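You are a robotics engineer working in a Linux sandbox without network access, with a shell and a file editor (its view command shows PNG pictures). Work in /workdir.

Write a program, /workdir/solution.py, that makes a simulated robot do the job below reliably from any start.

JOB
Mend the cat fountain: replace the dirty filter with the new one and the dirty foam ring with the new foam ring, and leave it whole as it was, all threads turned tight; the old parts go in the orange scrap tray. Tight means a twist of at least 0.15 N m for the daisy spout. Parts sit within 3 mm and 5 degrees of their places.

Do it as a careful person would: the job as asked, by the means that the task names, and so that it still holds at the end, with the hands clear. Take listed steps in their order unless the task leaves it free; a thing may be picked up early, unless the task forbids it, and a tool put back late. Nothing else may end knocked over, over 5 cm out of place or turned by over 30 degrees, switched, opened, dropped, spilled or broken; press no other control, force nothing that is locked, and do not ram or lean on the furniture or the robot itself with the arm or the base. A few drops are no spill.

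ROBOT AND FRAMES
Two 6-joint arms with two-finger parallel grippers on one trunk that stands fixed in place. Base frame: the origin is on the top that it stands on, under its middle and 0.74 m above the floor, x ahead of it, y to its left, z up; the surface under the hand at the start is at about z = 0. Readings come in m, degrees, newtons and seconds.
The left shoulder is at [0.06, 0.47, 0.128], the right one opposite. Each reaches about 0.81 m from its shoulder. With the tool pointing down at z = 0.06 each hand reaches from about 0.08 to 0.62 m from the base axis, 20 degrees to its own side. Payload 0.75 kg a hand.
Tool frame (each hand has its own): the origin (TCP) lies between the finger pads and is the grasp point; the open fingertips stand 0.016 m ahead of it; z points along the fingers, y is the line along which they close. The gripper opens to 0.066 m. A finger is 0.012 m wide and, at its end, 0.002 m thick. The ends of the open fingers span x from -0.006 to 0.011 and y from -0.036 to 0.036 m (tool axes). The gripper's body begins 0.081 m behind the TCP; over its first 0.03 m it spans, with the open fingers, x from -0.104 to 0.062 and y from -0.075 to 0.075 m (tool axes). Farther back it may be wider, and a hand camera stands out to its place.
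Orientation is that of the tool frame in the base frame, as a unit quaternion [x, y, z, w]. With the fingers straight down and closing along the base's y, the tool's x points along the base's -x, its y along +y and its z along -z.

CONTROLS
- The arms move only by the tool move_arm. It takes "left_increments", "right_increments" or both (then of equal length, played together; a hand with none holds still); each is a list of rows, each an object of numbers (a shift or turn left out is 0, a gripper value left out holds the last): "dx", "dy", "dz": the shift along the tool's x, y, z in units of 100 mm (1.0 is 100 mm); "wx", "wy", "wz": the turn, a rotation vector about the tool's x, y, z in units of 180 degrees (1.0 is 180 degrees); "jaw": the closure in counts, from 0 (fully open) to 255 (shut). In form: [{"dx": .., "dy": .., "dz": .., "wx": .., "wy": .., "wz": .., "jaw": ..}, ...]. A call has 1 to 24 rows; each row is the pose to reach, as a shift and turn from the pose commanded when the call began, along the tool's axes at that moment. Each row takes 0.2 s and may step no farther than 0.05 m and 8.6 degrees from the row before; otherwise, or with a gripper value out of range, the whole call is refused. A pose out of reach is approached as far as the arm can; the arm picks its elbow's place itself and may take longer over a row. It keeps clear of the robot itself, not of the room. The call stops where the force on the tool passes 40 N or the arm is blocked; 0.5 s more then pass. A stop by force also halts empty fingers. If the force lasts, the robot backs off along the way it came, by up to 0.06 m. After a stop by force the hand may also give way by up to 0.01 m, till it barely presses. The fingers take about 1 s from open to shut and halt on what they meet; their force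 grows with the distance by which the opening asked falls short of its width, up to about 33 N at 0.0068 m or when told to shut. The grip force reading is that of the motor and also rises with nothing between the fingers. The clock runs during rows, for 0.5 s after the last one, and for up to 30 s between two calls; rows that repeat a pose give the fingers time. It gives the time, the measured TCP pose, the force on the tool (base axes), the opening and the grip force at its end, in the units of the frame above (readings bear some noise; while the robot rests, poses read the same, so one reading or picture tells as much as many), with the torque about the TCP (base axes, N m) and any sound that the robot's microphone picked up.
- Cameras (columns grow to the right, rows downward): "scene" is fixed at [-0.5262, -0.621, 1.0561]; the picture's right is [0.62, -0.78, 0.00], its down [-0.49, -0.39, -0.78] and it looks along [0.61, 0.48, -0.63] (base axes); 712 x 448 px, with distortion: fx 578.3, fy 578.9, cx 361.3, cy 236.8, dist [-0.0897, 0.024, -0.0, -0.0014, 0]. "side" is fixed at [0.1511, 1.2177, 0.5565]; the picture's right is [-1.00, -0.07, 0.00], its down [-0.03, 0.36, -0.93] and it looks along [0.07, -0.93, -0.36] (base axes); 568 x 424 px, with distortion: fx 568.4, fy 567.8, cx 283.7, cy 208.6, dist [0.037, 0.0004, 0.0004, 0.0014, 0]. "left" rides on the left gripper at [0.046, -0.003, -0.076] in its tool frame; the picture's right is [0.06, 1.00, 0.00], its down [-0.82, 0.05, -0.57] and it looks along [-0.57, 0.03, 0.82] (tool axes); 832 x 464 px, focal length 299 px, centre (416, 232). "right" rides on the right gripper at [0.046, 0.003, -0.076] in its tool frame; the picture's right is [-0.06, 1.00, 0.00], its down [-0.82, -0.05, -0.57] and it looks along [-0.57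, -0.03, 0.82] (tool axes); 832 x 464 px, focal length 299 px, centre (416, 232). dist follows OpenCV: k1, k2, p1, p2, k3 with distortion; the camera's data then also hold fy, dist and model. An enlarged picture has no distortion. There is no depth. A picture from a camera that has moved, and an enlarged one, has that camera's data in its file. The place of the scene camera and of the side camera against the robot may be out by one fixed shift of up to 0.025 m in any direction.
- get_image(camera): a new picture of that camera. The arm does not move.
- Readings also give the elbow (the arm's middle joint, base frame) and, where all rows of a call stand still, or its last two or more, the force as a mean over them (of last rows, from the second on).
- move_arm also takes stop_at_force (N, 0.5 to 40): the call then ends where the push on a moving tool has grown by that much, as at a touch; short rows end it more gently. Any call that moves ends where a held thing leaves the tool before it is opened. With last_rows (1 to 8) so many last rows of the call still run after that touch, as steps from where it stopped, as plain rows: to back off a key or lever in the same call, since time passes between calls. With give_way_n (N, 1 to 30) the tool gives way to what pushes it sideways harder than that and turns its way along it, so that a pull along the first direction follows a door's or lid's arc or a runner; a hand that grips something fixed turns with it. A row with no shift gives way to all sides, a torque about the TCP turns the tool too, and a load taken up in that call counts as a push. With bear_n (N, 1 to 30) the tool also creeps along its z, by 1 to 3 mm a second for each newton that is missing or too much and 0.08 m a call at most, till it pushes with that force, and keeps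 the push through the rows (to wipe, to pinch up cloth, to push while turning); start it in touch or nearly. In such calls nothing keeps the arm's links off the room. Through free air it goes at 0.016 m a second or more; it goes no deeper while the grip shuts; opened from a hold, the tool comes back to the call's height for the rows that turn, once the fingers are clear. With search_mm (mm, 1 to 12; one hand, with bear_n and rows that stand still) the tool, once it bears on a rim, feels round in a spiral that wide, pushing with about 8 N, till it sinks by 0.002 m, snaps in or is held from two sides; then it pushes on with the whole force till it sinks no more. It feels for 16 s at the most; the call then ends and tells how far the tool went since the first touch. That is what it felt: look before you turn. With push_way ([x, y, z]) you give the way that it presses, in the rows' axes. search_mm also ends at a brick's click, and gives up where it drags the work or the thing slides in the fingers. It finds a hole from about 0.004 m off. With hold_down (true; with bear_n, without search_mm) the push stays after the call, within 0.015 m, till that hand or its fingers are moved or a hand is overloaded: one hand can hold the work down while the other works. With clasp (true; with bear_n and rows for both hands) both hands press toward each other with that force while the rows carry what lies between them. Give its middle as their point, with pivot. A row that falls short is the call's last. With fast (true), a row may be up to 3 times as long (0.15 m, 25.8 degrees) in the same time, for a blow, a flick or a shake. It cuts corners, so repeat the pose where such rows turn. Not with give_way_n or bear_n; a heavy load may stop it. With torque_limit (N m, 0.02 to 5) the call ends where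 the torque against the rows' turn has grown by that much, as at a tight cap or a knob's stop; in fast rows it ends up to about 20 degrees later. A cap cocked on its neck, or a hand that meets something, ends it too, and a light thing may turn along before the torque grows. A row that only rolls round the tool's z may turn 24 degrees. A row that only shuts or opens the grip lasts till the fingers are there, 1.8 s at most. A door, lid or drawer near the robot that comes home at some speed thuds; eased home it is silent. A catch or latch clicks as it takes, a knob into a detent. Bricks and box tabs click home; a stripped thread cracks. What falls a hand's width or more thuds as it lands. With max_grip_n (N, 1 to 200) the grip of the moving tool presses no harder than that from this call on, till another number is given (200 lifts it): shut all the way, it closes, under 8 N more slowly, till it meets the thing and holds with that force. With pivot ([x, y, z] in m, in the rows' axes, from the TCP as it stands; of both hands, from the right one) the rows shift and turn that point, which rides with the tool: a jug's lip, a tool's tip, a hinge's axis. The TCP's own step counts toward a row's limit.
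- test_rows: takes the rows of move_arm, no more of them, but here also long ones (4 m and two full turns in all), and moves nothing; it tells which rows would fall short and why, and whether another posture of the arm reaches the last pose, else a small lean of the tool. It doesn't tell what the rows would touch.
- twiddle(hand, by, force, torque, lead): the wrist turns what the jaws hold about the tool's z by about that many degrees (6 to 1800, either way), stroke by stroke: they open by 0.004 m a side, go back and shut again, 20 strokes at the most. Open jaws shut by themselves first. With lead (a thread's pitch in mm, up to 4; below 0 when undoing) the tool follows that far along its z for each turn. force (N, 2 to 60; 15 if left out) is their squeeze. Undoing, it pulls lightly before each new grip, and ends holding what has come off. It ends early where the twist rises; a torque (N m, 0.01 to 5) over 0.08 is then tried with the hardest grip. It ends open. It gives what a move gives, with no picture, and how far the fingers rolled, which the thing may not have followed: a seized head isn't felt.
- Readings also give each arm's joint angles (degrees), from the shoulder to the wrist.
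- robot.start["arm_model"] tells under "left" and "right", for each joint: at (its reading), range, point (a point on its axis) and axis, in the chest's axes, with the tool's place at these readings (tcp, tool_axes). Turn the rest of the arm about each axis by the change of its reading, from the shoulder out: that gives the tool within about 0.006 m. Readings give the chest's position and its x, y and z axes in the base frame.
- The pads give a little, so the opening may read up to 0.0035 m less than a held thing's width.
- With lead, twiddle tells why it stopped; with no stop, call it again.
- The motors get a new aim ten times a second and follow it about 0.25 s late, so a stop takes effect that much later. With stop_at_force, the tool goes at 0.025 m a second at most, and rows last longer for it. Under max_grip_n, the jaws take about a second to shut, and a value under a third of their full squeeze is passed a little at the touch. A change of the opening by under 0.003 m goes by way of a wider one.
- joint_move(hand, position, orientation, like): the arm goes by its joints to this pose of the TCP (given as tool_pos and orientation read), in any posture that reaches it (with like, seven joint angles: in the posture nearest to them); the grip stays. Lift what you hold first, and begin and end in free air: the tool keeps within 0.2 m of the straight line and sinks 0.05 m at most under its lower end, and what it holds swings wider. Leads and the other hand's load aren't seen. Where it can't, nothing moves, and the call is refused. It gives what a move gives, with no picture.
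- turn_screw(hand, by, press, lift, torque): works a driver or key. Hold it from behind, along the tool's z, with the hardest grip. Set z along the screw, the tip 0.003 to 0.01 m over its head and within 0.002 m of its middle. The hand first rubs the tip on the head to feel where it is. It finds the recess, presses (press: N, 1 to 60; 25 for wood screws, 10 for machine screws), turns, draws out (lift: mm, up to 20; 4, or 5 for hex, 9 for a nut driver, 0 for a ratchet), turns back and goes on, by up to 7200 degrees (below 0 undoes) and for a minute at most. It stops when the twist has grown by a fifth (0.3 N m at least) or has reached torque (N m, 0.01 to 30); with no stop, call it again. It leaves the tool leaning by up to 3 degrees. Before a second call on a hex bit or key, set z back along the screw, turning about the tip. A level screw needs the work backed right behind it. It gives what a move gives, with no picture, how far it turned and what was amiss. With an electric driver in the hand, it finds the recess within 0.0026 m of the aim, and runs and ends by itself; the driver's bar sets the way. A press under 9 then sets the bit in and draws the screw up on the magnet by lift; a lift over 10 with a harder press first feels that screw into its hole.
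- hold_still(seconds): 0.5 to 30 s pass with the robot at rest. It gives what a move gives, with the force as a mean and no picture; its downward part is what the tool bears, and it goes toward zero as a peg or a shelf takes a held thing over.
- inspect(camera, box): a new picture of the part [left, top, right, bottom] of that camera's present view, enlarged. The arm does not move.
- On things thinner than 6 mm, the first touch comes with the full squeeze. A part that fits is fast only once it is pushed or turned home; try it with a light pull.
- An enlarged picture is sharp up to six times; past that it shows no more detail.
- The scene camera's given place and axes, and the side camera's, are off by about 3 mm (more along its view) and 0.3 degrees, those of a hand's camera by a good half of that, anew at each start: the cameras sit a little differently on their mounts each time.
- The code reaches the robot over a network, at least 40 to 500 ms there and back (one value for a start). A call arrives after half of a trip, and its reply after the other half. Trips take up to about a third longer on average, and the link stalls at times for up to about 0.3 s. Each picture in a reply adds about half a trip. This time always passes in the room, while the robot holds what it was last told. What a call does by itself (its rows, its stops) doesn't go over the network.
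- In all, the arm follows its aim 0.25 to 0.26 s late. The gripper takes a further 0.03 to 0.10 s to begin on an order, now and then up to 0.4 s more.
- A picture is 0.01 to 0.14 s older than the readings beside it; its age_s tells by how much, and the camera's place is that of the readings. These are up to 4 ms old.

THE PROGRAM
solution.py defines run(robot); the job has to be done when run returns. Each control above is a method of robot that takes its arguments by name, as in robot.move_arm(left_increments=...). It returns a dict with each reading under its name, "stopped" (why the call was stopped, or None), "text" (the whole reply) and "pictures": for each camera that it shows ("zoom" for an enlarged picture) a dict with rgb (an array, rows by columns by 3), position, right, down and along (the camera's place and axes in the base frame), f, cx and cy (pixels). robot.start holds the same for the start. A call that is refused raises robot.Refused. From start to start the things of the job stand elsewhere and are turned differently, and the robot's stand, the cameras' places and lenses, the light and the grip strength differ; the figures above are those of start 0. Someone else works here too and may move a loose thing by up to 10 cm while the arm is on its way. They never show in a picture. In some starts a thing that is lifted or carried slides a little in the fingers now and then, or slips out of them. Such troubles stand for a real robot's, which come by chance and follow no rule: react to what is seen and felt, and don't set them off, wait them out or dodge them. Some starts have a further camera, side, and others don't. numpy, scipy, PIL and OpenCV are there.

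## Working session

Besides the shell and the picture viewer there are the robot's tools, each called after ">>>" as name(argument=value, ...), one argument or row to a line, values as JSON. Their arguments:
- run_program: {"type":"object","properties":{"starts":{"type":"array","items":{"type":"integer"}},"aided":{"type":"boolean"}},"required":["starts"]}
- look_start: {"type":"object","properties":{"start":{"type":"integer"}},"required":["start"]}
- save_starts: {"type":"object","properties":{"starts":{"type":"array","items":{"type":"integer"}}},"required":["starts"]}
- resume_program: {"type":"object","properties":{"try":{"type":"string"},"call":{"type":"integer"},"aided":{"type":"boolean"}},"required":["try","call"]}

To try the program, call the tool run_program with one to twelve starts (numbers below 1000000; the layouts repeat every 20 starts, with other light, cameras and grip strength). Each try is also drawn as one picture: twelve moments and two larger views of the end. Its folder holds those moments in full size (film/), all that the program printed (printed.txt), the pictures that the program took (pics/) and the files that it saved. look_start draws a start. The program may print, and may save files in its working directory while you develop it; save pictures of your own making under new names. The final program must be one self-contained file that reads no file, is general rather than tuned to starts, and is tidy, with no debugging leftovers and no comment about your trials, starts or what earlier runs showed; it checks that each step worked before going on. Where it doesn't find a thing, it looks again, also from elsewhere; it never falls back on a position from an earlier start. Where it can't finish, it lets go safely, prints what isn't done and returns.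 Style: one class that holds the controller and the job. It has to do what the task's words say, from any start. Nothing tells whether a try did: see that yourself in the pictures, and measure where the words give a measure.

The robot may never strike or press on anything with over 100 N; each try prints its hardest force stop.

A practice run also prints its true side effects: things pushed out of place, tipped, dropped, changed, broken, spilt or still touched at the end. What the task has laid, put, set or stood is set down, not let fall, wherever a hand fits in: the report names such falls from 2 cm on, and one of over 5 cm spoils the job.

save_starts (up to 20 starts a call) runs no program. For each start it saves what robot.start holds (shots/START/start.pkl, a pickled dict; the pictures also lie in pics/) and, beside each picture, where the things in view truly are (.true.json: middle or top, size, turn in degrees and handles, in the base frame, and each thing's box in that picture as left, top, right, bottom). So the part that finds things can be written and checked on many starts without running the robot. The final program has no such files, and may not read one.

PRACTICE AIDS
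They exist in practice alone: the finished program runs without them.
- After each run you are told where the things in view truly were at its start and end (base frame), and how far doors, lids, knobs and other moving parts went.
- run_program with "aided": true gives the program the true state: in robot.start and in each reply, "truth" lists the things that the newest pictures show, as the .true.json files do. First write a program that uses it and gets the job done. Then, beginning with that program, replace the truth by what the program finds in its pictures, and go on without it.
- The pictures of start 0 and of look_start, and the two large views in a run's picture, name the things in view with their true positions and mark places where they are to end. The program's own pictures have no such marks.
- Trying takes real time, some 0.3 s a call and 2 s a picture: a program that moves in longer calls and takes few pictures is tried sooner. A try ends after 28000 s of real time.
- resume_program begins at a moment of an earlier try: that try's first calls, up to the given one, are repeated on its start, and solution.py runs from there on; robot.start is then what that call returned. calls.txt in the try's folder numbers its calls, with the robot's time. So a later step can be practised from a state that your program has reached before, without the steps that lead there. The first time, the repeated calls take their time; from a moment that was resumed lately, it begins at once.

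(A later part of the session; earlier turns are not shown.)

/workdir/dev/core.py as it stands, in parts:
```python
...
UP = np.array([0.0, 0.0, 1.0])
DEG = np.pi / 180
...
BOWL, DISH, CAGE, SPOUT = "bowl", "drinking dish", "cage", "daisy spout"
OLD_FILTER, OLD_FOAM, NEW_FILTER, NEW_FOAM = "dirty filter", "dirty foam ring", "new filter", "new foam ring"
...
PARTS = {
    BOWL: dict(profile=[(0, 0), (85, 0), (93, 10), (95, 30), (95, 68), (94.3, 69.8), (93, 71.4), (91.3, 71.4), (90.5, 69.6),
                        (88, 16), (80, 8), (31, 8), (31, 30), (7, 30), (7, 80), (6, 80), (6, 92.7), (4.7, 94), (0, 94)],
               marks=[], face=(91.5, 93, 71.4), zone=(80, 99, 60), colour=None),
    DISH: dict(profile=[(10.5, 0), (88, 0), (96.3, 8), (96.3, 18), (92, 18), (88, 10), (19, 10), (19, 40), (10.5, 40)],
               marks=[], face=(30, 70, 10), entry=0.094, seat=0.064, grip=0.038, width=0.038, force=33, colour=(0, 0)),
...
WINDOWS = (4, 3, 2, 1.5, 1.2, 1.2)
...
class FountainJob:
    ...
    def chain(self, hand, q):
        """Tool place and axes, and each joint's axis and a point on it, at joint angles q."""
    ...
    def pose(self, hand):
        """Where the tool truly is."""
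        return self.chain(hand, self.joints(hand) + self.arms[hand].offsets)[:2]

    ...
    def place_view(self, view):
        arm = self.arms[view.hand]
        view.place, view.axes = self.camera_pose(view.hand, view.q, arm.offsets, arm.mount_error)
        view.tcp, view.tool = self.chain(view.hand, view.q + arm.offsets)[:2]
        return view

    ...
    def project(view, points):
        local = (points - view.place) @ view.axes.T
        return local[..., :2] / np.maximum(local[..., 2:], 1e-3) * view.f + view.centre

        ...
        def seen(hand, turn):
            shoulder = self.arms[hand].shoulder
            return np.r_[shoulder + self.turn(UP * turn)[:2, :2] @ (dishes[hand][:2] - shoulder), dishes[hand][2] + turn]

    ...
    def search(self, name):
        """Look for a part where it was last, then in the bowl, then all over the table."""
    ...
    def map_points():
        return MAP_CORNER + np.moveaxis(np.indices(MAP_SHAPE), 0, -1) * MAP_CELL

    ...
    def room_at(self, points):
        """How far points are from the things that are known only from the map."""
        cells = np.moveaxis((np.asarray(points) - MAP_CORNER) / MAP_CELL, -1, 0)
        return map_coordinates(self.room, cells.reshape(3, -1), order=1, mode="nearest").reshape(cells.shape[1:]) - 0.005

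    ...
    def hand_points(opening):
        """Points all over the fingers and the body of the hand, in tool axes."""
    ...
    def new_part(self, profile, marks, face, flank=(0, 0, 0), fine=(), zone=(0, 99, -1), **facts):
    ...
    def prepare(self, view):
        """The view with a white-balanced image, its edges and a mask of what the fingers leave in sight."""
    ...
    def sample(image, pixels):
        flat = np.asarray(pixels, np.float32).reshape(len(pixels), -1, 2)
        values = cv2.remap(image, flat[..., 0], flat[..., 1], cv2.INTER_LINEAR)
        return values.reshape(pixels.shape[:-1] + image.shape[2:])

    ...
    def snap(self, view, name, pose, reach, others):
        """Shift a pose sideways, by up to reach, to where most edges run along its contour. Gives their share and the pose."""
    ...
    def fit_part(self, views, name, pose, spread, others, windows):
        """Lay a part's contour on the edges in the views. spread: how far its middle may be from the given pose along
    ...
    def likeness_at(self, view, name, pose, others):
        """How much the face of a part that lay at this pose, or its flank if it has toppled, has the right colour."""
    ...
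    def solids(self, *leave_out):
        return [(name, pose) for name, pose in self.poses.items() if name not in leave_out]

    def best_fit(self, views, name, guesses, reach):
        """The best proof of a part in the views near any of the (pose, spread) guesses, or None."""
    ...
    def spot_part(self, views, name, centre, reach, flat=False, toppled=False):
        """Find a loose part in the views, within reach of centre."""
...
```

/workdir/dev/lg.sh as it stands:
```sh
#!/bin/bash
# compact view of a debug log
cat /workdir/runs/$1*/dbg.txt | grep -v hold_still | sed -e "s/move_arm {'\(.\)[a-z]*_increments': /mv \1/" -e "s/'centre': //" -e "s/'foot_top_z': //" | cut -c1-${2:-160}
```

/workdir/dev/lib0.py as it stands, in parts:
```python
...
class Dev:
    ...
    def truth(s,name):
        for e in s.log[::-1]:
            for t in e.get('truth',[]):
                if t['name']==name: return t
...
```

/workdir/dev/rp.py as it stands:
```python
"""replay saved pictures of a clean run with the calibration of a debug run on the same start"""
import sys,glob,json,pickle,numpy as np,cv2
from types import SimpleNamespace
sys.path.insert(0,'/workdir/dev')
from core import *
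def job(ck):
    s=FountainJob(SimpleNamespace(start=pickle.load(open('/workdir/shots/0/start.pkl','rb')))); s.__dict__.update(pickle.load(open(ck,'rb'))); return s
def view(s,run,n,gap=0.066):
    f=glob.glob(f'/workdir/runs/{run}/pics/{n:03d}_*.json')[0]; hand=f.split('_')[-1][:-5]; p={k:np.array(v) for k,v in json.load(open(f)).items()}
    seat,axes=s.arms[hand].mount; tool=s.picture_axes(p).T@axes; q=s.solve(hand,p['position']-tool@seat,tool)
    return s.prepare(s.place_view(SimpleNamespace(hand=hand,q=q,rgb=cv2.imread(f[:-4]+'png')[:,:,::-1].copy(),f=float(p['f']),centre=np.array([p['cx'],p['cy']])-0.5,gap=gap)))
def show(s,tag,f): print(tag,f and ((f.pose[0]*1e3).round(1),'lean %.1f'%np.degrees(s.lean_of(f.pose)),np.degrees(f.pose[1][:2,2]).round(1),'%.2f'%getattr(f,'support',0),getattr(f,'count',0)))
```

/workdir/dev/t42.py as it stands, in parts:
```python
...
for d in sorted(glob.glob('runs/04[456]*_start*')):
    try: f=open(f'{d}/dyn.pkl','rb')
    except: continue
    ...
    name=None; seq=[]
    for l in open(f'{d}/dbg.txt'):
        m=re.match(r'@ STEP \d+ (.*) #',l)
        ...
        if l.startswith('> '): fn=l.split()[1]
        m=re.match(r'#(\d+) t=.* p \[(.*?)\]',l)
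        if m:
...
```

```bash
cd /workdir && dev/lg.sh 049_start450 170 > /tmp/b.txt; n=$(grep -n '^@ STEP 9' /tmp/b.txt | cut -d: -f1); tail -n +$n /tmp/b.txt | cut -c1-140| head -50; grep -n -A12 '^@ STEP 4' /tmp/b.txt | cut -c1-140 | head -20; python dev/t41.py 49
```

```text
@ STEP 9 put on the new filter #492 t=912 cpu=25 15:50
> pick right new filter t=912
> approach right new filter t=912
#493 t=917 mv l18} p [274.4 471.1 280.8] tilt [ 0.9 -1.2] yaw -0 F [8.8, 1.3, 4.2] Mz -0.05 gap 63.6 0.0 
#494 t=919 mv r2, 'max_grip_n': 200} p [ 276.1 -471.9  281.4] tilt [0.7 0.8] yaw -0 F [0.3, -0.5, -1.5] Mz 0.0 gap 64.6 0.1 
  easiest right new filter [ 504. -118.   55.] yaw 30 z [ 0.  0. -1.] crowd 3.80
#495 t=924 mv r19} p [ 517.5 -141.6  132.7] tilt [-0.6 -0.3] yaw 30 F [-11.0, -9.7, -2.6] Mz 0.06 gap 64.6 0.0 
#497 look right
#498 t=927 mv r1} p [ 502.1 -114.8  133.1] tilt [-0.6 -0.3] yaw 30 F [-8.0, -5.5, -0.3] Mz 0.09 gap 64.6 0.1 
#500 look right
  fit new filter 2 1 None
  fit new filter 2 2 None
  fit new filter 2 2 None
  ~ see False new filter [ 501.  -111.8   32.2] lean 72.9 err [ 296.  -376.8   32.2] true tilt 0 yaw -98.0
> search new filter t=929
#501 t=932 mv r5} p [ 461.6 -141.   182.6] tilt [-6.5 -5.7] yaw 39 F [12.0, 9.4, 1.0] Mz -0.03 gap 64.6 0.0 
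#503 look right
  fit new filter 1 1 None
  fit new filter 1 2 None
  fit new filter 1 2 None
  fit new filter 1 2 None
  ~ see False new filter [ 501.  -111.8   32.2] lean 72.9 err [ 296.  -376.8   32.2] true tilt 0 yaw -98.0
#504 t=938 mv r12} p [ 516.2 -189.3  178.7] tilt [ 0.6 -8.5] yaw -261 F [16.4, 12.2, 2.9] Mz -0.06 gap 64.6 0.1 
#506 look right
  fit new filter 1 1 None
  fit new filter 1 2 None
  fit new filter 1 2 None
  fit new filter 1 2 None
  ~ see False new filter [ 501.  -111.8   32.2] lean 72.9 err [ 296.  -376.8   32.2] true tilt 0 yaw -98.0
#507 t=945 mv r21} p [427.2 -80.  181.4] tilt [-7.8  2.1] yaw -21 F [12.0, 11.9, 2.3] Mz 0.02 gap 64.6 0.1 
#509 look right
  fit new filter 1 1 None
  fit new filter 1 2 None
  fit new filter 1 2 None
  fit new filter 1 2 None
  fit new filter 1 2 None
  ~ see False new filter [ 501.  -111.8   32.2] lean 72.9 err [ 296.  -376.8   32.2] true tilt 0 yaw -98.0
#510 t=952 mv r13} p [ 377.6 -212.2  183.8] tilt [-6.7 -5.5] yaw 39 F [11.8, 11.5, 3.7] Mz -0.06 gap 64.6 0.1 
#512 look right
  fit new filter 1 1 ('sup 0.56 n 77 like 0.99', [517.9, -111.1, 29.5], '79.3')
  fit new filter 1 2 None
  fit new filter 1 2 None
  fit new filter 1 2 None
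  ~ see True new filter [ 517.9 -111.1   29.5] lean 79.3 err [ 312.9 -376.1   29.5] true tilt 0 yaw -98.0
#513 t=957 mv r8} p [ 504.4 -119.5  131. ] tilt [-0.2 -0.4] yaw 30 F [-17.5, -14.6, -5.1] Mz 0.06 gap 64.6 0.0 
  easiest right new filter [ 517. -119.   53.] yaw 29 z [ 0.15  0.08 -0.98] crowd 3.80
#514 t=958 mv r2} p [ 532.8 -145.5  123. ] tilt [7.6 4.2] yaw 29 F [19.0, 14.8, 3.1] Mz -0.03 gap 64.6 0.0 
#516 look right
#517 t=962 mv r1} p [ 531.8 -146.5  132.6] tilt [7.2 4. ] yaw 29 F [-18.1, -13.5, -5.5] Mz 0.01 gap 64.6 0.1 
#518 t=964 mv r5} p [501.4 -91.4 132.2] tilt [8.3 4.3] yaw 29 F [-17.9, -18.0, -5.7] Mz 0.06 gap 64.6 0.1 
404:@ STEP 4 find the new parts #282 t=532 cpu=13 15:42
405-> search new filter t=532
406-#283 t=536 mv r13} p [296.9 -83.8 188.9] tilt [-3.4 -7.4] yaw 59 F [-7.5, -15.3, -6.5] Mz 0.03 gap 65.9 0.0 
407-#285 look right
408-  fit new filter 1 0 None
409-#286 t=542 mv r13} p [ 362.1 -112.   185.5] tilt [ 4.2 -7.8] yaw -242 F [9.8, 16.5, 3.8] Mz -0.08 gap 65.9 0.1 
410-#288 look right
411-  fit new filter 1 3 None
412-#289 t=550 mv r23} p [244.  -39.8 185.8] tilt [-7.5 -0.7] yaw -2 F [5.7, 11.1, 1.5] Mz 0.05 gap 65.9 0.1 
413-#291 look right
414-  fit new filter 1 3 None
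415-  fit new filter 1 3 None
416-#292 t=556 mv r13} p [ 240.5 -178.3  189.8] tilt [-3.4 -7.1] yaw 58 F [6.0, 12.2, 3.3] Mz -0.09 gap 65.9 0.0 
049_start429 cage
  LOWER 25.3  aim [0. 0.] need [1.4 2.1] Fstop [ 1.4 -0.5 12.6] Fbefore [-0.7 -0.4] yaw 37
  LOWER 25.4  aim [0. 0.] need [1.2 1.3] Fstop [ 1.4  0.3 10.8] Fbefore [ 0.6 -1.1] yaw 37
  LOWER 29.2  aim [1.  0.8] need [1. 2.] Fstop [-1.2  4.7 11.3] Fbefore [0.1 0.4] yaw 37
  LOWER 25.0  aim [-1.  -0.8] need [0.9 1.4] Fstop [ 0.6  1.  13.2] Fbefore [-0.8 -1.2] yaw 37
  LOWER 25.1  aim [0. 0.] need [1.5 1.4] Fstop [ 0.7 -0.3 17.4] Fbefore [ 1.6 -0.7] yaw 37
  LOWER 29.5  aim [-0.8  1. ] need [1.5 0.9] Fstop [ 2.8 -2.6 12.6] Fbefore [-1.3  0.9] yaw 37
  LOWER -1.6  aim [-0.2 -1.3] need [ 1.2 -0.2] Fstop [ 0.5 -2.3 17.2] Fbefore [-1.3 -0.7] yaw -7
049_start451 new foam ring
  LOWER 61.7  aim [0. 0.] need [ 0.3 -0.6] Fstop [-0.1 -5.1 14.5] Fbefore [ 0.9 -1.9] yaw -63
  LOWER -2.1  aim [0. 0.] need [ 0.9 -0.9] Fstop [ 5.3 -1.7 17.5] Fbefore [ 6.  -1.5] yaw -63
049_start469 new foam ring
  LOWER 44.3  aim [0. 0.] need [ 0.5 -1.2] Fstop [-1.7  2.  13.9] Fbefore [-0.1 -1.3] yaw -81
  LOWER 46.7  aim [0. 0.] need [-0.5 -0.1] Fstop [-2.1  1.  15. ] Fbefore [-0.8 -1.3] yaw -81
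  LOWER -1.1  aim [ 0.2 -1.3] need [-0.4 -0.6] Fstop [-0.8 -0.9 13.7] Fbefore [-2.  -0.9] yaw -80
049_start469 cage
  LOWER 16.6  aim [0. 0.] need [-1.1  0.6] Fstop [-3.1  4.3 13.8] Fbefore [-2.   3.5] yaw -181
  LOWER -0.7  aim [0. 0.] need [-0.8 -0.3] Fstop [-4.6  3.  17.9] Fbefore [-3.7  3.3] yaw -181
049_start488 cage
  LOWER 14.8  aim [0. 0.] need [ 0.  -1.6] Fstop [-2.8 -6.  16.7] Fbefore [-3.7 -0.1] yaw -98
  LOWER -0.2  aim [0. 0.] need [ 0.6 -0.5] Fstop [-1.1  3.1 15.4] Fbefore [-1.5  1.4] yaw -98
```

View /workdir/runs/049_start450/film.png

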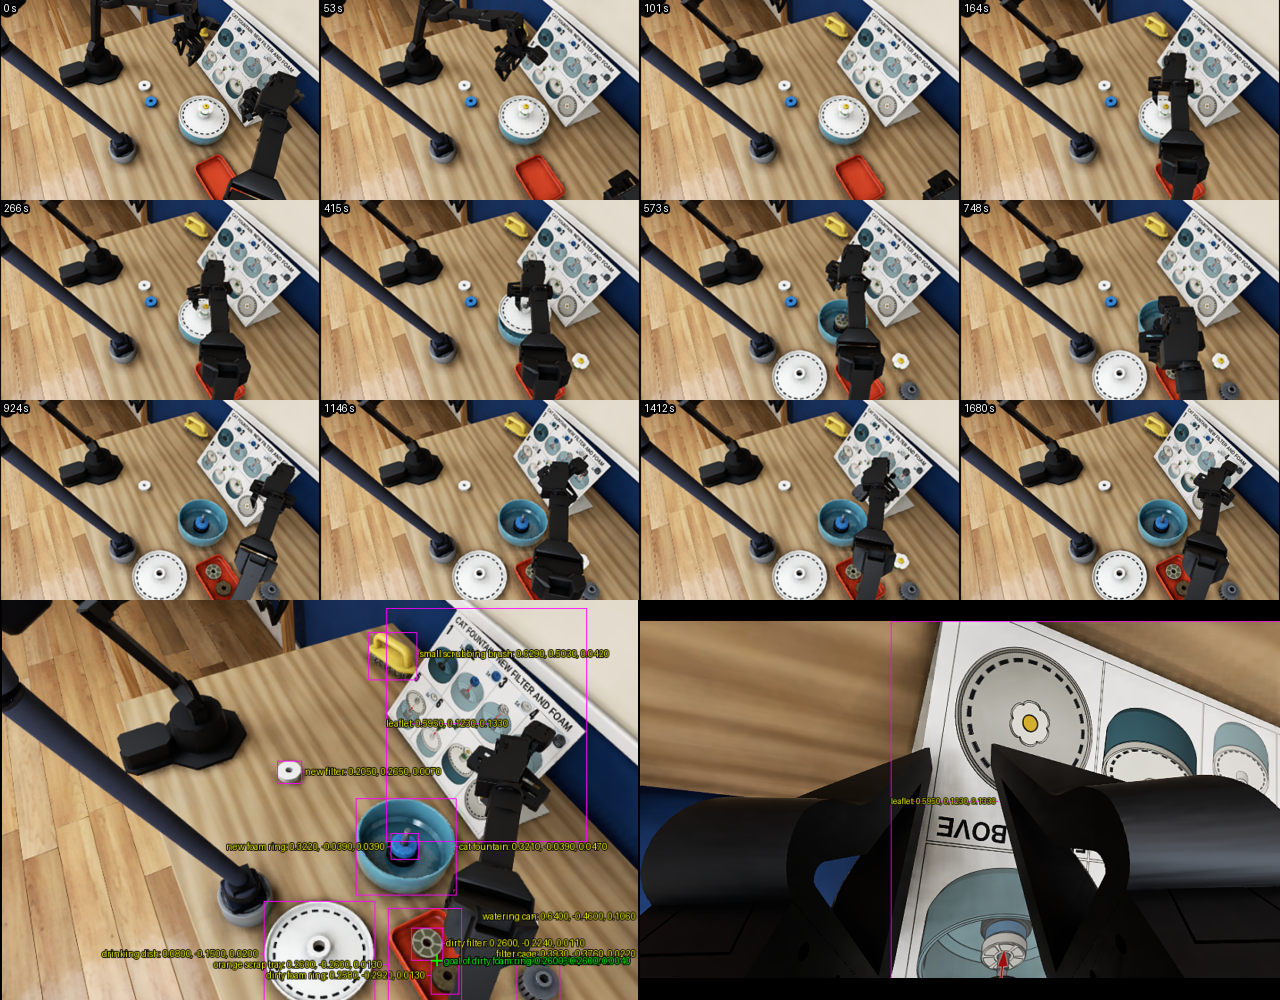

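```bash
cd /workdir && cat > dev/t43.py <<'E'
import sys,glob,pickle,numpy as np,cv2
sys.path.insert(0,'/workdir/dev')
from rp import *
np.set_printoptions(precision=3,suppress=True,linewidth=200)
def load(run,n):
    d=pickle.load(open(f'/workdir/runs/{run}/v/{n:03d}.pkl','rb')); return SimpleNamespace(**d,rgb=cv2.imread(f'/workdir/runs/{run}/v/{n:03d}.png')[:,:,::-1].copy())
def cks(run): return sorted(int(f.split('ck')[-1][:-4]) for f in glob.glob(f'/workdir/runs/{run}/ck*.pkl'))
def ns(run): return sorted(int(f.split('/')[-1][:-4]) for f in glob.glob(f'/workdir/runs/{run}/v/*.pkl'))
if __name__=='__main__':
    run='049_start450'; c=cks(run)[0]; s=job(f'/workdir/runs/{run}/ck{c}.pkl'); name=NEW_FILTER
    print(list(s.poses))
    for i,n in enumerate(k for k in ns(run) if k<=c):
        v=s.prepare(s.place_view(load(run,n))); P=np.array([0.205,0.265,0.0]); px=s.project(v,P+UP*0.014)
        if 0<px[0]<832 and 0<px[1]<464:
            f=s.spot_part([v],name,v.place,0.35,flat=True)
            o=s.solids(name); _,p=s.snap(v,name,(P,np.eye(3)),0.02,o); g=s.fit_part([v],name,p,[0.005,0.005,0.001,DEG],o,WINDOWS)
            print(i,n,v.hand,px.round(),'dist %.2f'%np.linalg.norm((v.place-P)[:2]),'clear',s.sample(v.clear,px[None]),f and (f.pose[0],round(f.support,2)),'| direct',g.pose[0],'%.2f'%g.support,g.count,'like %.2f'%s.likeness_at(v,name,g.pose,o))
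    L=[(n,load(run,n).truth.get('leaflet')) for n in ns(run)[::12]]
    for n,t in L: print(n,t and (t['centre'],t['size']))
E
python dev/t43.py; python - <<'E'
import cv2,glob,numpy as np
f=sorted(glob.glob('/workdir/runs/049_start450/film/*')); print(f[0],f[-1],len(f))
a,b=cv2.imread(f[0]),cv2.imread(f[11]); cv2.imwrite('/workdir/my/f.png',np.hstack([cv2.addWeighted(a,.5,b,.5,0),cv2.absdiff(a,b)]))
E
```

```text
['bowl', 'dirty foam ring', 'dirty filter', 'cage', 'drinking dish', 'daisy spout', 'new foam ring']
4 15 right [431. 250.] dist 0.52 clear [1.] None | direct [0.213 0.264 0.   ] 0.78 94 like 0.96
5 17 right [629. 240.] dist 0.58 clear [0.] None | direct [0.205 0.265 0.   ] 0.00 0 like 0.00
17 54 right [625. 275.] dist 0.41 clear [0.] None | direct [0.205 0.265 0.   ] 0.00 0 like 0.00
20 63 right [749. 275.] dist 0.35 clear [0.] None | direct [0.205 0.265 0.   ] 0.00 0 like 0.00
21 66 right [536. 285.] dist 0.51 clear [0.129] None | direct [0.213 0.262 0.   ] 0.84 66 like 0.97
22 69 right [513. 352.] dist 0.46 clear [1.] None | direct [ 0.213  0.263 -0.   ] 0.85 95 like 0.97
23 72 right [389. 361.] dist 0.43 clear [1.] None | direct [0.213 0.263 0.   ] 0.77 95 like 0.98
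24 75 right [484. 438.] dist 0.43 clear [1.] None | direct [ 0.212  0.265 -0.   ] 0.77 94 like 0.97
25 78 right [653. 321.] dist 0.40 clear [0.] None | direct [0.205 0.265 0.   ] 0.00 0 like 0.00
6 ([0.593, 0.085, 0.133], [0.42, 0.193, 0.265])
37 ([0.593, 0.085, 0.133], [0.42, 0.193, 0.265])
75 ([0.593, 0.085, 0.133], [0.42, 0.193, 0.265])
210 ([0.593, 0.085, 0.133], [0.42, 0.193, 0.265])
301 ([0.593, 0.085, 0.133], [0.42, 0.193, 0.265])
370 ([0.593, 0.085, 0.133], [0.42, 0.193, 0.265])
492 ([0.593, 0.085, 0.133], [0.42, 0.193, 0.265])
533 ([0.593, 0.084, 0.133], [0.42, 0.193, 0.265])
575 ([0.588, 0.11, 0.133], [0.42, 0.193, 0.265])
615 ([0.59, 0.125, 0.133], [0.42, 0.193, 0.265])
657 ([0.595, 0.123, 0.133], [0.42, 0.193, 0.265])
714 ([0.595, 0.123, 0.133], [0.42, 0.193, 0.265])
770 ([0.595, 0.123, 0.133], [0.42, 0.193, 0.265])
837 ([0.595, 0.123, 0.133], [0.42, 0.193, 0.265])
/workdir/runs/049_start450/film/00_0s.png /workdir/runs/049_start450/film/11_1680s.png 12
```

View /workdir/my/f.png

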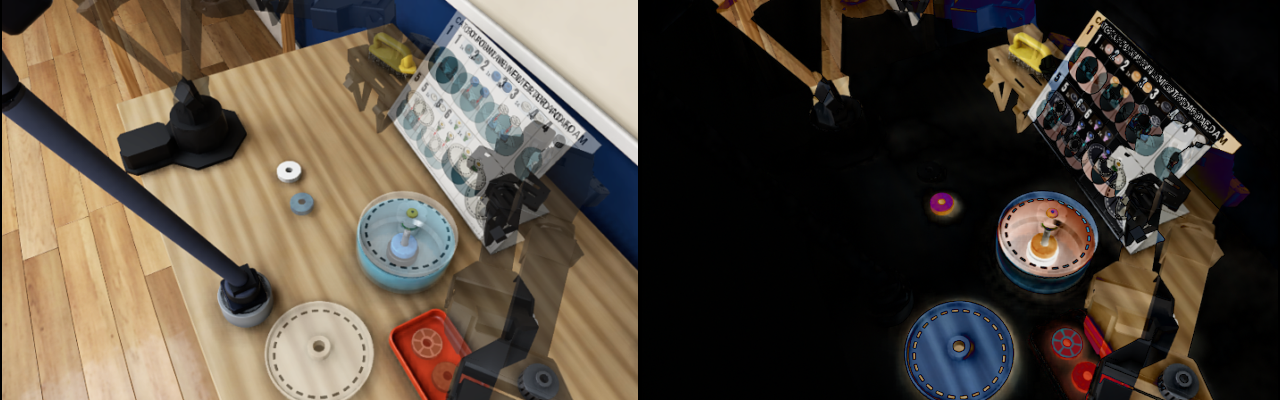

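```bash
cd /workdir && cat > dev/t44.py <<'E'
from t43 import *
run='049_start450'; s=job(f'/workdir/runs/{run}/ck492.pkl'); last=None
for n in ns(run):
    if 520<n<660:
        v=load(run,n); t=v.truth['leaflet']['centre']
        room=s.room_at(v.tcp+s.hand_points(v.gap)@v.tool.T).min()
        print(n,(v.tcp*1e3).round(),'room %.0f'%(room*1e3),t if t!=last else ''); last=t
print([round(float(s.room_at([0.51,-0.111,z])),3) for z in np.arange(0,.15,.02)])
print([round(float(s.room_at([0.213,0.263,z])),3) for z in np.arange(0,.15,.02)])
print([round(float(s.room_at([0.198,0.165,z])),3) for z in np.arange(0,.15,.02)])
E
cd dev; python t44.py; grep -E '^(#5[4-7][0-9] t|@|>)' /tmp/b.txt | sed -n '/^#540/,/^#575/p' | cut -c1-120
```

```text
523 [ 430. -178.  182.] room 15 [0.593, 0.084, 0.133]
526 [ 536. -249.  187.] room 19 
530 [387. -57. 187.] room 12 
533 [ 391. -209.  184.] room 39 
537 [ 544. -136.  132.] room -5 [0.594, 0.084, 0.133]
540 [516. -83. 131.] room -5 
544 [ 444. -170.  181.] room 1 
548 [ 559. -130.  121.] room -5 
552 [531. -77. 131.] room -5 [0.588, 0.109, 0.133]
556 [ 462. -160.  181.] room -0 [0.588, 0.11, 0.133]
559 [ 575. -291.  186.] room 77 
563 [364. -16. 187.] room 57 
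566 [ 423. -190.  189.] room 6 
569 [297. -81. 188.] room 101 
572 [ 363. -110.  181.] room 59 
575 [244. -36. 181.] room 129 
578 [ 240. -176.  186.] room 158 
581 [382. -42. 187.] room 60 
585 [295.  13. 185.] room 108 
588 [  56. -180.  297.] room 22 
590 [ 205. -261.  298.] room 118 
595 [ 555. -113.  134.] room -5 [0.592, 0.108, 0.133]
598 [537. -59. 131.] room -5 [0.59, 0.125, 0.133]
602 [ 466. -146.  181.] room -1 
605 [ 581. -274.  186.] room 73 
609 [365.  -4. 187.] room 57 
612 [ 428. -177.  188.] room -3 
615 [298. -79. 181.] room 99 
618 [ 362. -110.  182.] room 59 
621 [245. -37. 181.] room 128 
624 [ 240. -176.  187.] room 159 
627 [383. -41. 186.] room 59 
631 [295.  13. 180.] room 107 
634 [  55. -180.  296.] room 22 
636 [ 205. -263.  300.] room 117 
641 [555. -95. 127.] room -5 [0.595, 0.123, 0.133]
645 [545. -68. 131.] room -5 
649 [ 467. -131.  179.] room -3 
653 [ 535. -100.  121.] room -5 
657 [515. -42. 131.] room -5 
[0.004, 0.004, 0.004, 0.004, 0.005, 0.005, 0.006, 0.01]
[-0.005, -0.005, 0.015, 0.026, 0.042, 0.06, 0.079, 0.098]
[-0.005, -0.005, 0.001, 0.017, 0.036, 0.056, 0.075, 0.095]
```

```bash
cd /workdir && cat > dev/t45.py <<'E'
from t43 import *
import re,os
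for d in sorted(glob.glob('/workdir/runs/04[4569]_start*')):
    run=d.split('/')[-1]; c=cks(run)[0]; s=job(f'{d}/ck{c}.pkl'); pts=s.hand_points(0.066); fn={}; cur=''
    for l in open(d+'/dbg.txt'):
        if l.startswith('> '): cur=l[2:].rsplit(' ',1)[0]
        m=re.match(r'#(\d+) t=',l)
        if m: fn[int(m[1])]=cur
    f=open(d+'/dyn.pkl','rb'); out=[]
    try:
        while 1:
            x=pickle.load(f); p,R=s.chain(x[1],x[4]+s.arms[x[1]].offsets)[:2]; P=p+pts@R.T; P=P[(P[:,2]>0.06)&(P[:,0]>0.2)]
            if len(P):
                r=s.room_at(P); out.append((r.min(),x[0],P[r.argmin()]))
    except EOFError: pass
    a=min((o for o in out if o[1]<=c),key=lambda o:o[0]); b=min((o for o in out if o[1]>c),key=lambda o:o[0])
    T=[load(run,n).truth.get('leaflet') for n in (ns(run)[10],ns(run)[-1])]
    print(run[1:3],run[9:],int(run[9:])%20,'survey %3.0f'%(a[0]*1e3),'| %3.0f #%d'%(b[0]*1e3,b[1]),(b[2]*1e3).round(),fn.get(b[1]),'| moved',T[0] and np.abs(np.subtract(T[0]['centre'],T[1]['centre'])).max().round(3))
E
cd dev; python t45.py
```

```text
44 402 2 survey  19 |  31 #263 [ 261. -520.  298.] approach left dirty filter | moved 0.0
44 403 3 survey  41 |  25 #271 [435. 107. 164.] release left | moved 0.0
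45 412 12 survey  47 |  24 #623 [220. 340.  60.] approach left new filter | moved 0.0
45 413 13 survey  50 |  27 #472 [347. -37. 128.] approach left new foam ring | moved 0.0
45 414 14 survey  44 |  25 #622 [530.  67. 252.] slip_on left | moved 0.0
45 415 15 survey  62 |  18 #523 [286. 288.  60.] approach left new foam ring | moved 0.0
45 417 17 survey  63 |  61 #489 [ 241. -345.   60.] set_down right | moved 0.0
45 418 18 survey  66 |  24 #559 [232. 357.  62.] approach left new foam ring | moved 0.0
45 419 19 survey  73 |  33 #487 [386. 253.  86.] approach left new filter | moved 0.0
45 422 2 survey  61 |  61 #337 [213. 484. 391.] approach right dirty foam ring | moved 0.0
45 426 6 survey  49 |  46 #516 [201. 232.  60.] approach left new filter | moved 0.0
45 428 8 survey  48 |  38 #381 [ 437. -104.  162.] set_down right | moved 0.0
45 435 15 survey  62 |  17 #544 [282. 281.  61.] approach left new foam ring | moved 0.0
45 442 2 survey  61 |  47 #158 [ 201. -457.  276.] set_down right | moved 0.0
46 428 8 survey  47 |  48 #350 [ 445. -162.  412.] find_tray right | moved 0.0
46 440 0 survey  16 |  17 #485 [251. 344.  60.] approach left new filter | moved 0.0
46 441 1 survey  60 |  28 #513 [243. 247.  61.] approach left new filter | moved 0.0
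46 448 8 survey  47 |  47 #396 [428. -78. 156.] release right | moved 0.0
46 449 9 survey  51 |   5 #260 [360.  82. 194.] set_down left | moved 0.0
46 452 12 survey  47 |  23 #681 [223. 337.  61.] approach left new filter | moved 0.0
46 453 13 survey  47 |  27 #454 [345. -40. 151.] approach left new foam ring | moved 0.0
46 457 17 survey  56 |  53 #456 [ 212. -498.  392.] search bowl | moved 0.0
46 468 8 survey  47 |  41 #818 [467.  70. 250.] approach left drinking dish | moved 0.0
46 469 9 survey  49 |   2 #253 [363.  80. 172.] set_down left | moved 0.0
46 473 13 survey  44 |  32 #482 [334. -49. 127.] approach left new foam ring | moved 0.0
46 477 17 survey  63 |  56 #478 [ 207. -447.  397.] search bowl | moved 0.0
49 429 9 survey  50 |   7 #435 [368. 112. 141.] set_down left | moved 0.0
49 443 3 survey  39 |  70 #371 [ 200. -390.  369.] find_tray right | moved 0.0
49 446 6 survey  47 |  44 #657 [378. 218. 172.] approach left drinking dish | moved 0.0
49 447 7 survey  11 |  24 #214 [385. 384. 205.] set_down left | moved 0.0
49 449 9 survey  51 |   5 #279 [360.  78. 135.] release left | moved 0.0
49 450 10 survey  60 |  -5 #495 [510. -81. 172.] approach right new filter | moved 0.038
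49 451 11 survey  37 |  31 #476 [217. 231.  60.] approach left new filter | moved 0.0
49 454 14 survey  44 |  27 #622 [528.  28. 274.] slip_on left | moved 0.0
49 459 19 survey  72 |  34 #497 [384. 255.  86.] approach left new filter | moved 0.0
49 469 9 survey  50 |   2 #266 [363.  77. 168.] release left | moved 0.0
49 488 8 survey  47 |  36 #819 [449.  35. 248.] approach left cage | moved 0.0
49 489 9 survey  48 |   3 #261 [364. 103. 165.] release left | moved 0.0
```

```bash
cd /workdir && cat > dev/t46.py <<'E'
from t43 import *
tiles=[]; seen=set()
for d in sorted(glob.glob('/workdir/runs/04[14569]_start*'))[::-1]:
    run=d.split('/')[-1]; L=int(run[9:])%20
    if L in seen or not cks(run): continue
    seen.add(L); c=cks(run)[0]; s=job(f'{d}/ck{c}.pkl')
    P=s.map_points()[:,:,0]+UP*0.085; r=s.room_at(P)
    body=np.array([(0,0)]+[a.shoulder for a in s.arms.values()]); near=np.linalg.norm(P[:,:,None,:2]-body,axis=3).min(2)<0.2
    im=np.full(r.shape+(3,),255,np.uint8); im[near]=(200,255,200); im[r<0]=(0,0,0); im[(r<0)&near]=(0,140,0)
    im[15]//=2; im[55]//=2; im[:,35]//=2; im[:,125]//=2
    im=cv2.resize(im[::-1,::-1],None,fx=1.6,fy=1.6,interpolation=cv2.INTER_NEAREST); cv2.putText(im,str(L),(5,18),0,0.6,(0,0,255),2); tiles.append((L,cv2.copyMakeBorder(im,1,1,1,1,0,value=(255,0,0))))
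T=[t for _,t in sorted(tiles,key=lambda t:t[0])]; T+=[T[0]*0]*(-len(T)%5)
cv2.imwrite('/workdir/my/f.png',np.vstack([np.hstack(T[i:i+5]) for i in range(0,len(T),5)]))
E
cd dev; python t46.py
```

```text
(no output)
```

View /workdir/my/f.png

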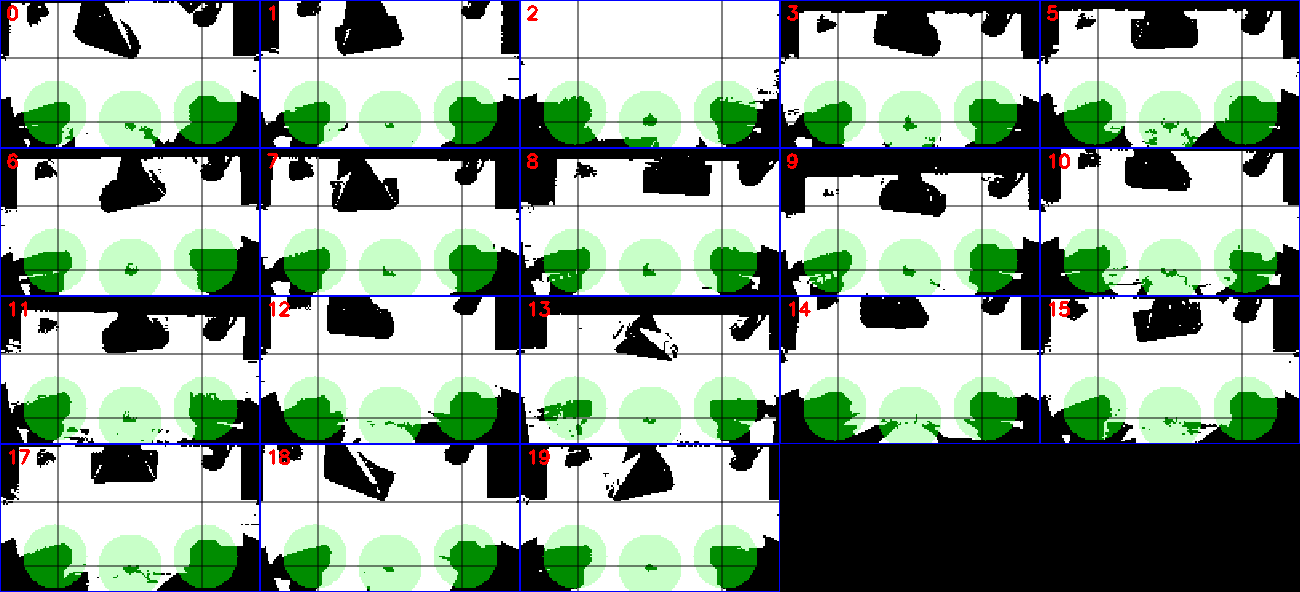

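```bash
cd /workdir && cat > dev/t47.py <<'E'
from t43 import *
from scipy.spatial import cKDTree
def face(t):
    y=np.radians(t['yaw']); u=np.array([np.cos(y),np.sin(y),0]); w=np.array([-np.sin(y),np.cos(y),0]); w*=np.sign(w[0])
    c=np.r_[t['centre'][:2],0]
    return np.array([c+a*u+(-0.0965+0.135*b)*w+UP*0.265*b for a in np.linspace(-.21,.21,43) for b in np.linspace(0,1,30)])
def leaflet(run):
    for n in ns(run)[24:26]:
        t=load(run,n).truth.get('leaflet')
        if t: return t
if __name__=='__main__':
  for d in sorted(glob.glob('/workdir/runs/04[14569]_start*')):
    run=d.split('/')[-1]
    if not cks(run) or not leaflet(run): print(run,'no leaflet'); continue
    c=cks(run)[0]; s=job(f'{d}/ck{c}.pkl'); pts=s.hand_points(0.066); F=face(leaflet(run)); T=cKDTree(F); r=s.room_at(F)
    f=open(d+'/dyn.pkl','rb'); out=[]
    try:
        while 1:
            x=pickle.load(f); p,R=s.chain(x[1],x[4]+s.arms[x[1]].offsets)[:2]; out.append((T.query((p+pts@R.T)[::2])[0].min(),x[0]))
    except EOFError: pass
    a=min(o for o in out if o[1]<=c); b=min(o for o in out if o[1]>c)
    print(run[1:3],run[9:],'L%-2d'%(int(run[9:])%20),'carved max %3.0f p90 %3.0f'%(r.max()*1e3,np.percentile(r,90)*1e3),'| true gap survey %3.0f #%d'%(a[0]*1e3,a[1]),' job %3.0f #%d'%(b[0]*1e3,b[1]))
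E
cd dev; python t47.py
```

```text
41 306 L6  carved max  25 p90   2 | true gap survey 133 #3  job  52 #714
41 308 L8  carved max  13 p90  -5 | true gap survey 260 #48  job 100 #1005
41 314 L14 carved max  23 p90   0 | true gap survey 143 #39  job 101 #568
41 315 L15 carved max  17 p90   4 | true gap survey 170 #38  job  35 #278
41 317 L17 carved max  14 p90   1 | true gap survey 183 #40  job 152 #861
41 318 L18 carved max  17 p90   1 | true gap survey 182 #24  job  83 #1061
41 320 L0  carved max  31 p90  -1 | true gap survey 132 #26  job  59 #371
41 321 L1  carved max  14 p90  -2 | true gap survey 161 #40  job  87 #228
41 325 L5  carved max  12 p90   0 | true gap survey 157 #39  job  41 #870
41 328 L8  carved max  12 p90  -5 | true gap survey 260 #48  job 100 #225
41 329 L9  carved max  15 p90  -1 | true gap survey 158 #38  job  63 #447
41 333 L13 carved max  26 p90  -1 | true gap survey 186 #36  job  66 #459
44 402 L2  carved max  15 p90   1 | true gap survey 203 #33  job 143 #382
44 403 L3  carved max  22 p90  -2 | true gap survey 164 #29  job  83 #267
45 412 L12 carved max  12 p90  -2 | true gap survey 136 #27  job  92 #752
45 413 L13 carved max  25 p90   1 | true gap survey 188 #36  job  65 #472
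45 414 L14 carved max  13 p90  -0 | true gap survey 142 #39  job 106 #530
45 415 L15 carved max  11 p90   1 | true gap survey 172 #38  job  65 #785
45 417 L17 carved max  14 p90   1 | true gap survey 179 #39  job 132 #810
45 418 L18 carved max  14 p90  -1 | true gap survey 178 #24  job  94 #744
45 419 L19 carved max  25 p90   3 | true gap survey 213 #26  job  44 #487
45 422 L2  carved max   6 p90  -5 | true gap survey 203 #33  job 141 #334
45 426 L6  carved max  20 p90   5 | true gap survey 148 #3  job  52 #687
45 428 L8  carved max  13 p90  -5 | true gap survey 258 #26  job  90 #163
45 435 L15 carved max  11 p90   0 | true gap survey 169 #39  job  68 #807
45 442 L2  carved max   6 p90  -5 | true gap survey 202 #33  job 139 #396
46 428 L8  carved max  13 p90  -5 | true gap survey 258 #26  job  92 #168
46 440 L0  carved max  26 p90   2 | true gap survey 133 #26  job  63 #383
46 441 L1  carved max  15 p90  -1 | true gap survey 160 #40  job  81 #638
46 448 L8  carved max  13 p90  -5 | true gap survey 258 #26  job  99 #211
46 449 L9  carved max  16 p90   1 | true gap survey 158 #38  job  54 #444
46 452 L12 carved max  12 p90  -2 | true gap survey 139 #27  job  90 #232
46 453 L13 carved max  22 p90   3 | true gap survey 187 #36  job  67 #462
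46 457 L17 carved max  14 p90   1 | true gap survey 183 #40  job 102 #843
46 468 L8  carved max  13 p90  -5 | true gap survey 254 #27  job  75 #214
46 469 L9  carved max  13 p90  -3 | true gap survey 159 #38  job  54 #557
46 473 L13 carved max  45 p90  16 | true gap survey 176 #33  job  69 #488
46 477 L17 carved max  14 p90   2 | true gap survey 178 #39  job 131 #846
49 429 L9  carved max  12 p90  -3 | true gap survey 157 #38  job  48 #441
49 443 L3  carved max  21 p90  -4 | true gap survey 162 #28  job 161 #329
49 446 L6  carved max  25 p90   2 | true gap survey 153 #26  job  50 #667
49 447 L7  carved max  19 p90  -1 | true gap survey 134 #26  job  44 #222
49 449 L9  carved max  16 p90   2 | true gap survey 158 #38  job  49 #446
49 450 L10 carved max  19 p90   2 | true gap survey 157 #70  job   0 #550
49 451 L11 carved max  19 p90   1 | true gap survey 136 #55  job  52 #220
49 454 L14 carved max  23 p90  -1 | true gap survey 140 #39  job 108 #390
49 459 L19 carved max  37 p90   6 | true gap survey 209 #26  job  45 #497
49 469 L9  carved max  14 p90  -3 | true gap survey 159 #38  job  53 #447
49 488 L8  carved max  13 p90  -5 | true gap survey 259 #26  job  86 #831
49 489 L9  carved max  13 p90  -2 | true gap survey 158 #38  job  47 #258
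```

```bash
cd /workdir && cat > dev/t48.py <<'E'
import pickle,numpy as np,re,glob,sys,collections
np.set_printoptions(precision=2,suppress=True,linewidth=200)
num=lambda t:np.array([float(x) for x in t.strip('[]').split()])
res=collections.defaultdict(list)
for d in sorted(glob.glob('runs/04[1-9]*_start*')):
    try: f=open(f'{d}/dyn.pkl','rb')
    except: continue
    D={}
    try:
        while 1: x=pickle.load(f); D[x[0]]=x
    except EOFError: pass
    name=None; on=False; seq=[]; done=set()
    for l in open(f'{d}/dbg.txt'):
        m=re.match(r'@ STEP \d+ put on the (.*) #',l)
        if m: name=m[1]
        if l.startswith('> '): on=l.startswith('> slip_on')
        m=re.match(r'#(\d+) t=.* yaw (\S+)',l)
        if m: y=np.radians(float(m[2])); seq.append(int(m[1]))
        m=re.search(r'~ held .* lean (\S+) err (\[.*?\]) true tilt (\S+)',l)
        if m: eh=num(m[2]); le=(float(m[1]),float(m[3]))
        m=re.search(r'in_hand (\[.*?\]) (\[.*?\])',l)
        if m: ih=np.r_[num(m[1]),num(m[2])]
        m=re.search(r'~ see True bowl .* err (\[.*?\])',l)
        if m: eb=num(m[1])
        if on and 'LOWER' in l and name and name not in done:
            done.add(name); R=np.array([[np.cos(y),-np.sin(y)],[np.sin(y),np.cos(y)]])@np.diag([-1,1])
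            F=np.array([D[j][7] for j in seq[-9:-1] if j in D])
            res[name].append(np.r_[(eh-eb)[:2]@R,eh[2],np.median(F[-5:-1,:2],0)@R,ih])
for n,v in res.items():
    v=np.array(v); print(n,len(v),'need xy, z err, force xy, in_hand\n  median',np.median(v,0),'\n  std   ',v.std(0),'\n  corr x',np.corrcoef(v.T)[0])
E
python dev/t48.py
```

```text
new foam ring 48 need xy, z err, force xy, in_hand
  median [-0.37 -0.02 -0.7  -2.21 -0.68  1.    0.25 19.4   4.    0.1 ] 
  std    [ 0.85  0.44  0.35  3.53  2.16  1.99  0.8   1.49 10.99  0.86] 
  corr x [ 1.   -0.03 -0.07  0.16 -0.3  -0.43 -0.33 -0.19  0.54  0.02]
new filter 47 need xy, z err, force xy, in_hand
  median [-0.35 -0.06  0.2  -2.   -0.59  2.    0.1  18.4   0.7  -0.4 ] 
  std    [0.46 0.47 0.69 5.14 2.13 1.71 0.81 1.01 7.13 0.44] 
  corr x [ 1.   -0.06  0.27  0.    0.06 -0.02 -0.16 -0.09  0.26 -0.14]
cage 47 need xy, z err, force xy, in_hand
  median [-1.04 -0.11 -1.   -2.56 -0.8  -0.3   0.3  47.7  -0.1  -0.1 ] 
  std    [0.6  0.43 0.62 3.02 2.44 0.99 0.78 0.99 0.37 0.27] 
  corr x [ 1.   -0.18  0.52 -0.12 -0.11  0.43 -0.28 -0.11 -0.16 -0.18]
drinking dish 47 need xy, z err, force xy, in_hand
  median [-0.18 -0.11  0.9  -1.13 -0.58 -0.3   0.2  37.5   0.2  -0.1 ] 
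  std    [0.48 0.47 0.66 2.5  1.62 0.61 0.81 0.75 0.22 0.17] 
  corr x [ 1.    0.11  0.18  0.19 -0.07 -0.06  0.05 -0.25  0.18 -0.04]
daisy spout 47 need xy, z err, force xy, in_hand
  median [ 0.   -0.14  0.2   2.04 -0.49  0.4   0.1  52.4  -0.3   0.  ] 
  std    [0.67 0.69 0.54 4.21 1.49 1.24 0.79 0.97 0.22 0.  ] 
  corr x [ 1.    0.04  0.2  -0.07  0.07  0.18 -0.06  0.21 -0.21   nan]
numpy/lib/_function_base_impl.py:3065: RuntimeWarning: invalid value encountered in divide
  c /= stddev[:, None]
numpy/lib/_function_base_impl.py:3066: RuntimeWarning: invalid value encountered in divide
  c /= stddev[None, :]
```

```bash
cd /workdir && cat > dev/t49.py <<'E'
from t43 import *
import re
num=lambda t:np.array([float(x) for x in t.strip('[]').split()])
def prof(R,r2,hub,bore): return dict(PARTS[CAGE],profile=[(29.5,0),(R,0),(R,28),(r2,29.2),(hub,30),(hub,42.8),(hub-1,44),(bore+.8,44),(bore,43.2),(bore,27.5)],marks=[(bore,43.2),(r2,29.2)])
C=[(32,31.2,14,7.6),(31.5,30.7,14,7.6),(31.5,30.7,13.8,7.5),(31.5,31,14,7.6),(31.5,30.4,14,7.6),(31.5,30.7,14,7.8),(31.5,30.7,13.6,7.6)]
res={c:[] for c in C}; tab={c:[] for c in C}
for d in sorted(glob.glob('/workdir/runs/04[5-9]*_start*')):
    run=d.split('/')[-1]; name=None; on=False; got=None; first=None
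    for l in open(f'{d}/dbg.txt') if glob.glob(f'{d}/dbg.txt') else ():
        m=re.match(r'@ STEP \d+ (.*) #(\d+)',l)
        if m: name=m[1]; c=int(m[2])
        if name!='put on the cage': continue
        if l.startswith('> '): on=l.startswith('> slip_on')
        m=re.match(r'#(\d+) look',l)
        if m: n=int(m[1])
        m=re.search(r'~ see True cage (\[.*?\])',l)
        if m and not first: first=(n,num(m[1]))
        m=re.search(r'~ held cage (\[.*?\]) lean (\S+) err (\[.*?\])',l)
        if m: p,eh=num(m[1]),num(m[3])
        m=re.search(r'~ see True bowl .* err (\[.*?\])',l)
        if m and on: got=num(m[1]); break
    if got is None: continue
    s=job(f'{d}/ck{c}.pkl'); v=s.prepare(load(run,n)); v0=s.prepare(load(run,first[0]))
    for k in C:
        s.parts[CAGE]=s.new_part(**prof(*k))
        f=s.best_fit([v],CAGE,[((p/1e3+v.tool[:,2]*z,np.eye(3)),[.002,.002,.002,4*DEG]) for z in (0,-.003,.003)],0.008)
        if f: e=f.pose[0]*1e3-(p-eh)-got; res[k].append(np.r_[e[:2]@v.tool[:2,:2],e[2],np.degrees(f.pose[1][:2,2]@v.tool[:2,:2]),f.support])
        f=s.best_fit([v0],CAGE,[((first[1]*[1e-3,1e-3,0],np.eye(3)),[.004,.004,.0015,DEG])],0.015)
        if f: tab[k].append((f.pose[0][2]*1e3,f.support))
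np.set_printoptions(precision=2)
for k,v in res.items(): print(k,len(v),np.median(v,0),np.std(v,0)[:4],'table',np.median(tab[k],0))
E
cd dev; python t49.py
```

```text
(32, 31.2, 14, 7.6) 33 [-1.04 -0.08 -1.02 -0.2  -0.09  0.83] [0.66 0.43 0.67 0.83] table [-2.15  0.83]
(31.5, 30.7, 14, 7.6) 33 [-0.35 -0.11  0.24  0.05 -0.02  0.81] [0.64 0.41 0.68 0.87] table [-0.31  0.83]
(31.5, 30.7, 13.8, 7.5) 33 [-0.27 -0.15  0.35  0.01 -0.16  0.81] [0.65 0.42 0.66 0.87] table [-0.2   0.84]
(31.5, 31, 14, 7.6) 33 [-0.37 -0.09  0.4  -0.04 -0.11  0.77] [0.67 0.43 0.91 1.08] table [-0.71  0.84]
(31.5, 30.4, 14, 7.6) 33 [-0.31 -0.15  0.64  0.51 -0.13  0.83] [0.64 0.41 0.67 0.86] table [0.15 0.78]
(31.5, 30.7, 14, 7.8) 33 [-0.34 -0.16  0.29 -0.05  0.03  0.8 ] [0.65 0.42 0.67 0.95] table [-0.39  0.82]
(31.5, 30.7, 13.6, 7.6) 33 [-0.36 -0.11  0.4  -0.01  0.04  0.82] [0.64 0.43 0.65 0.83] table [-0.11  0.84]
```

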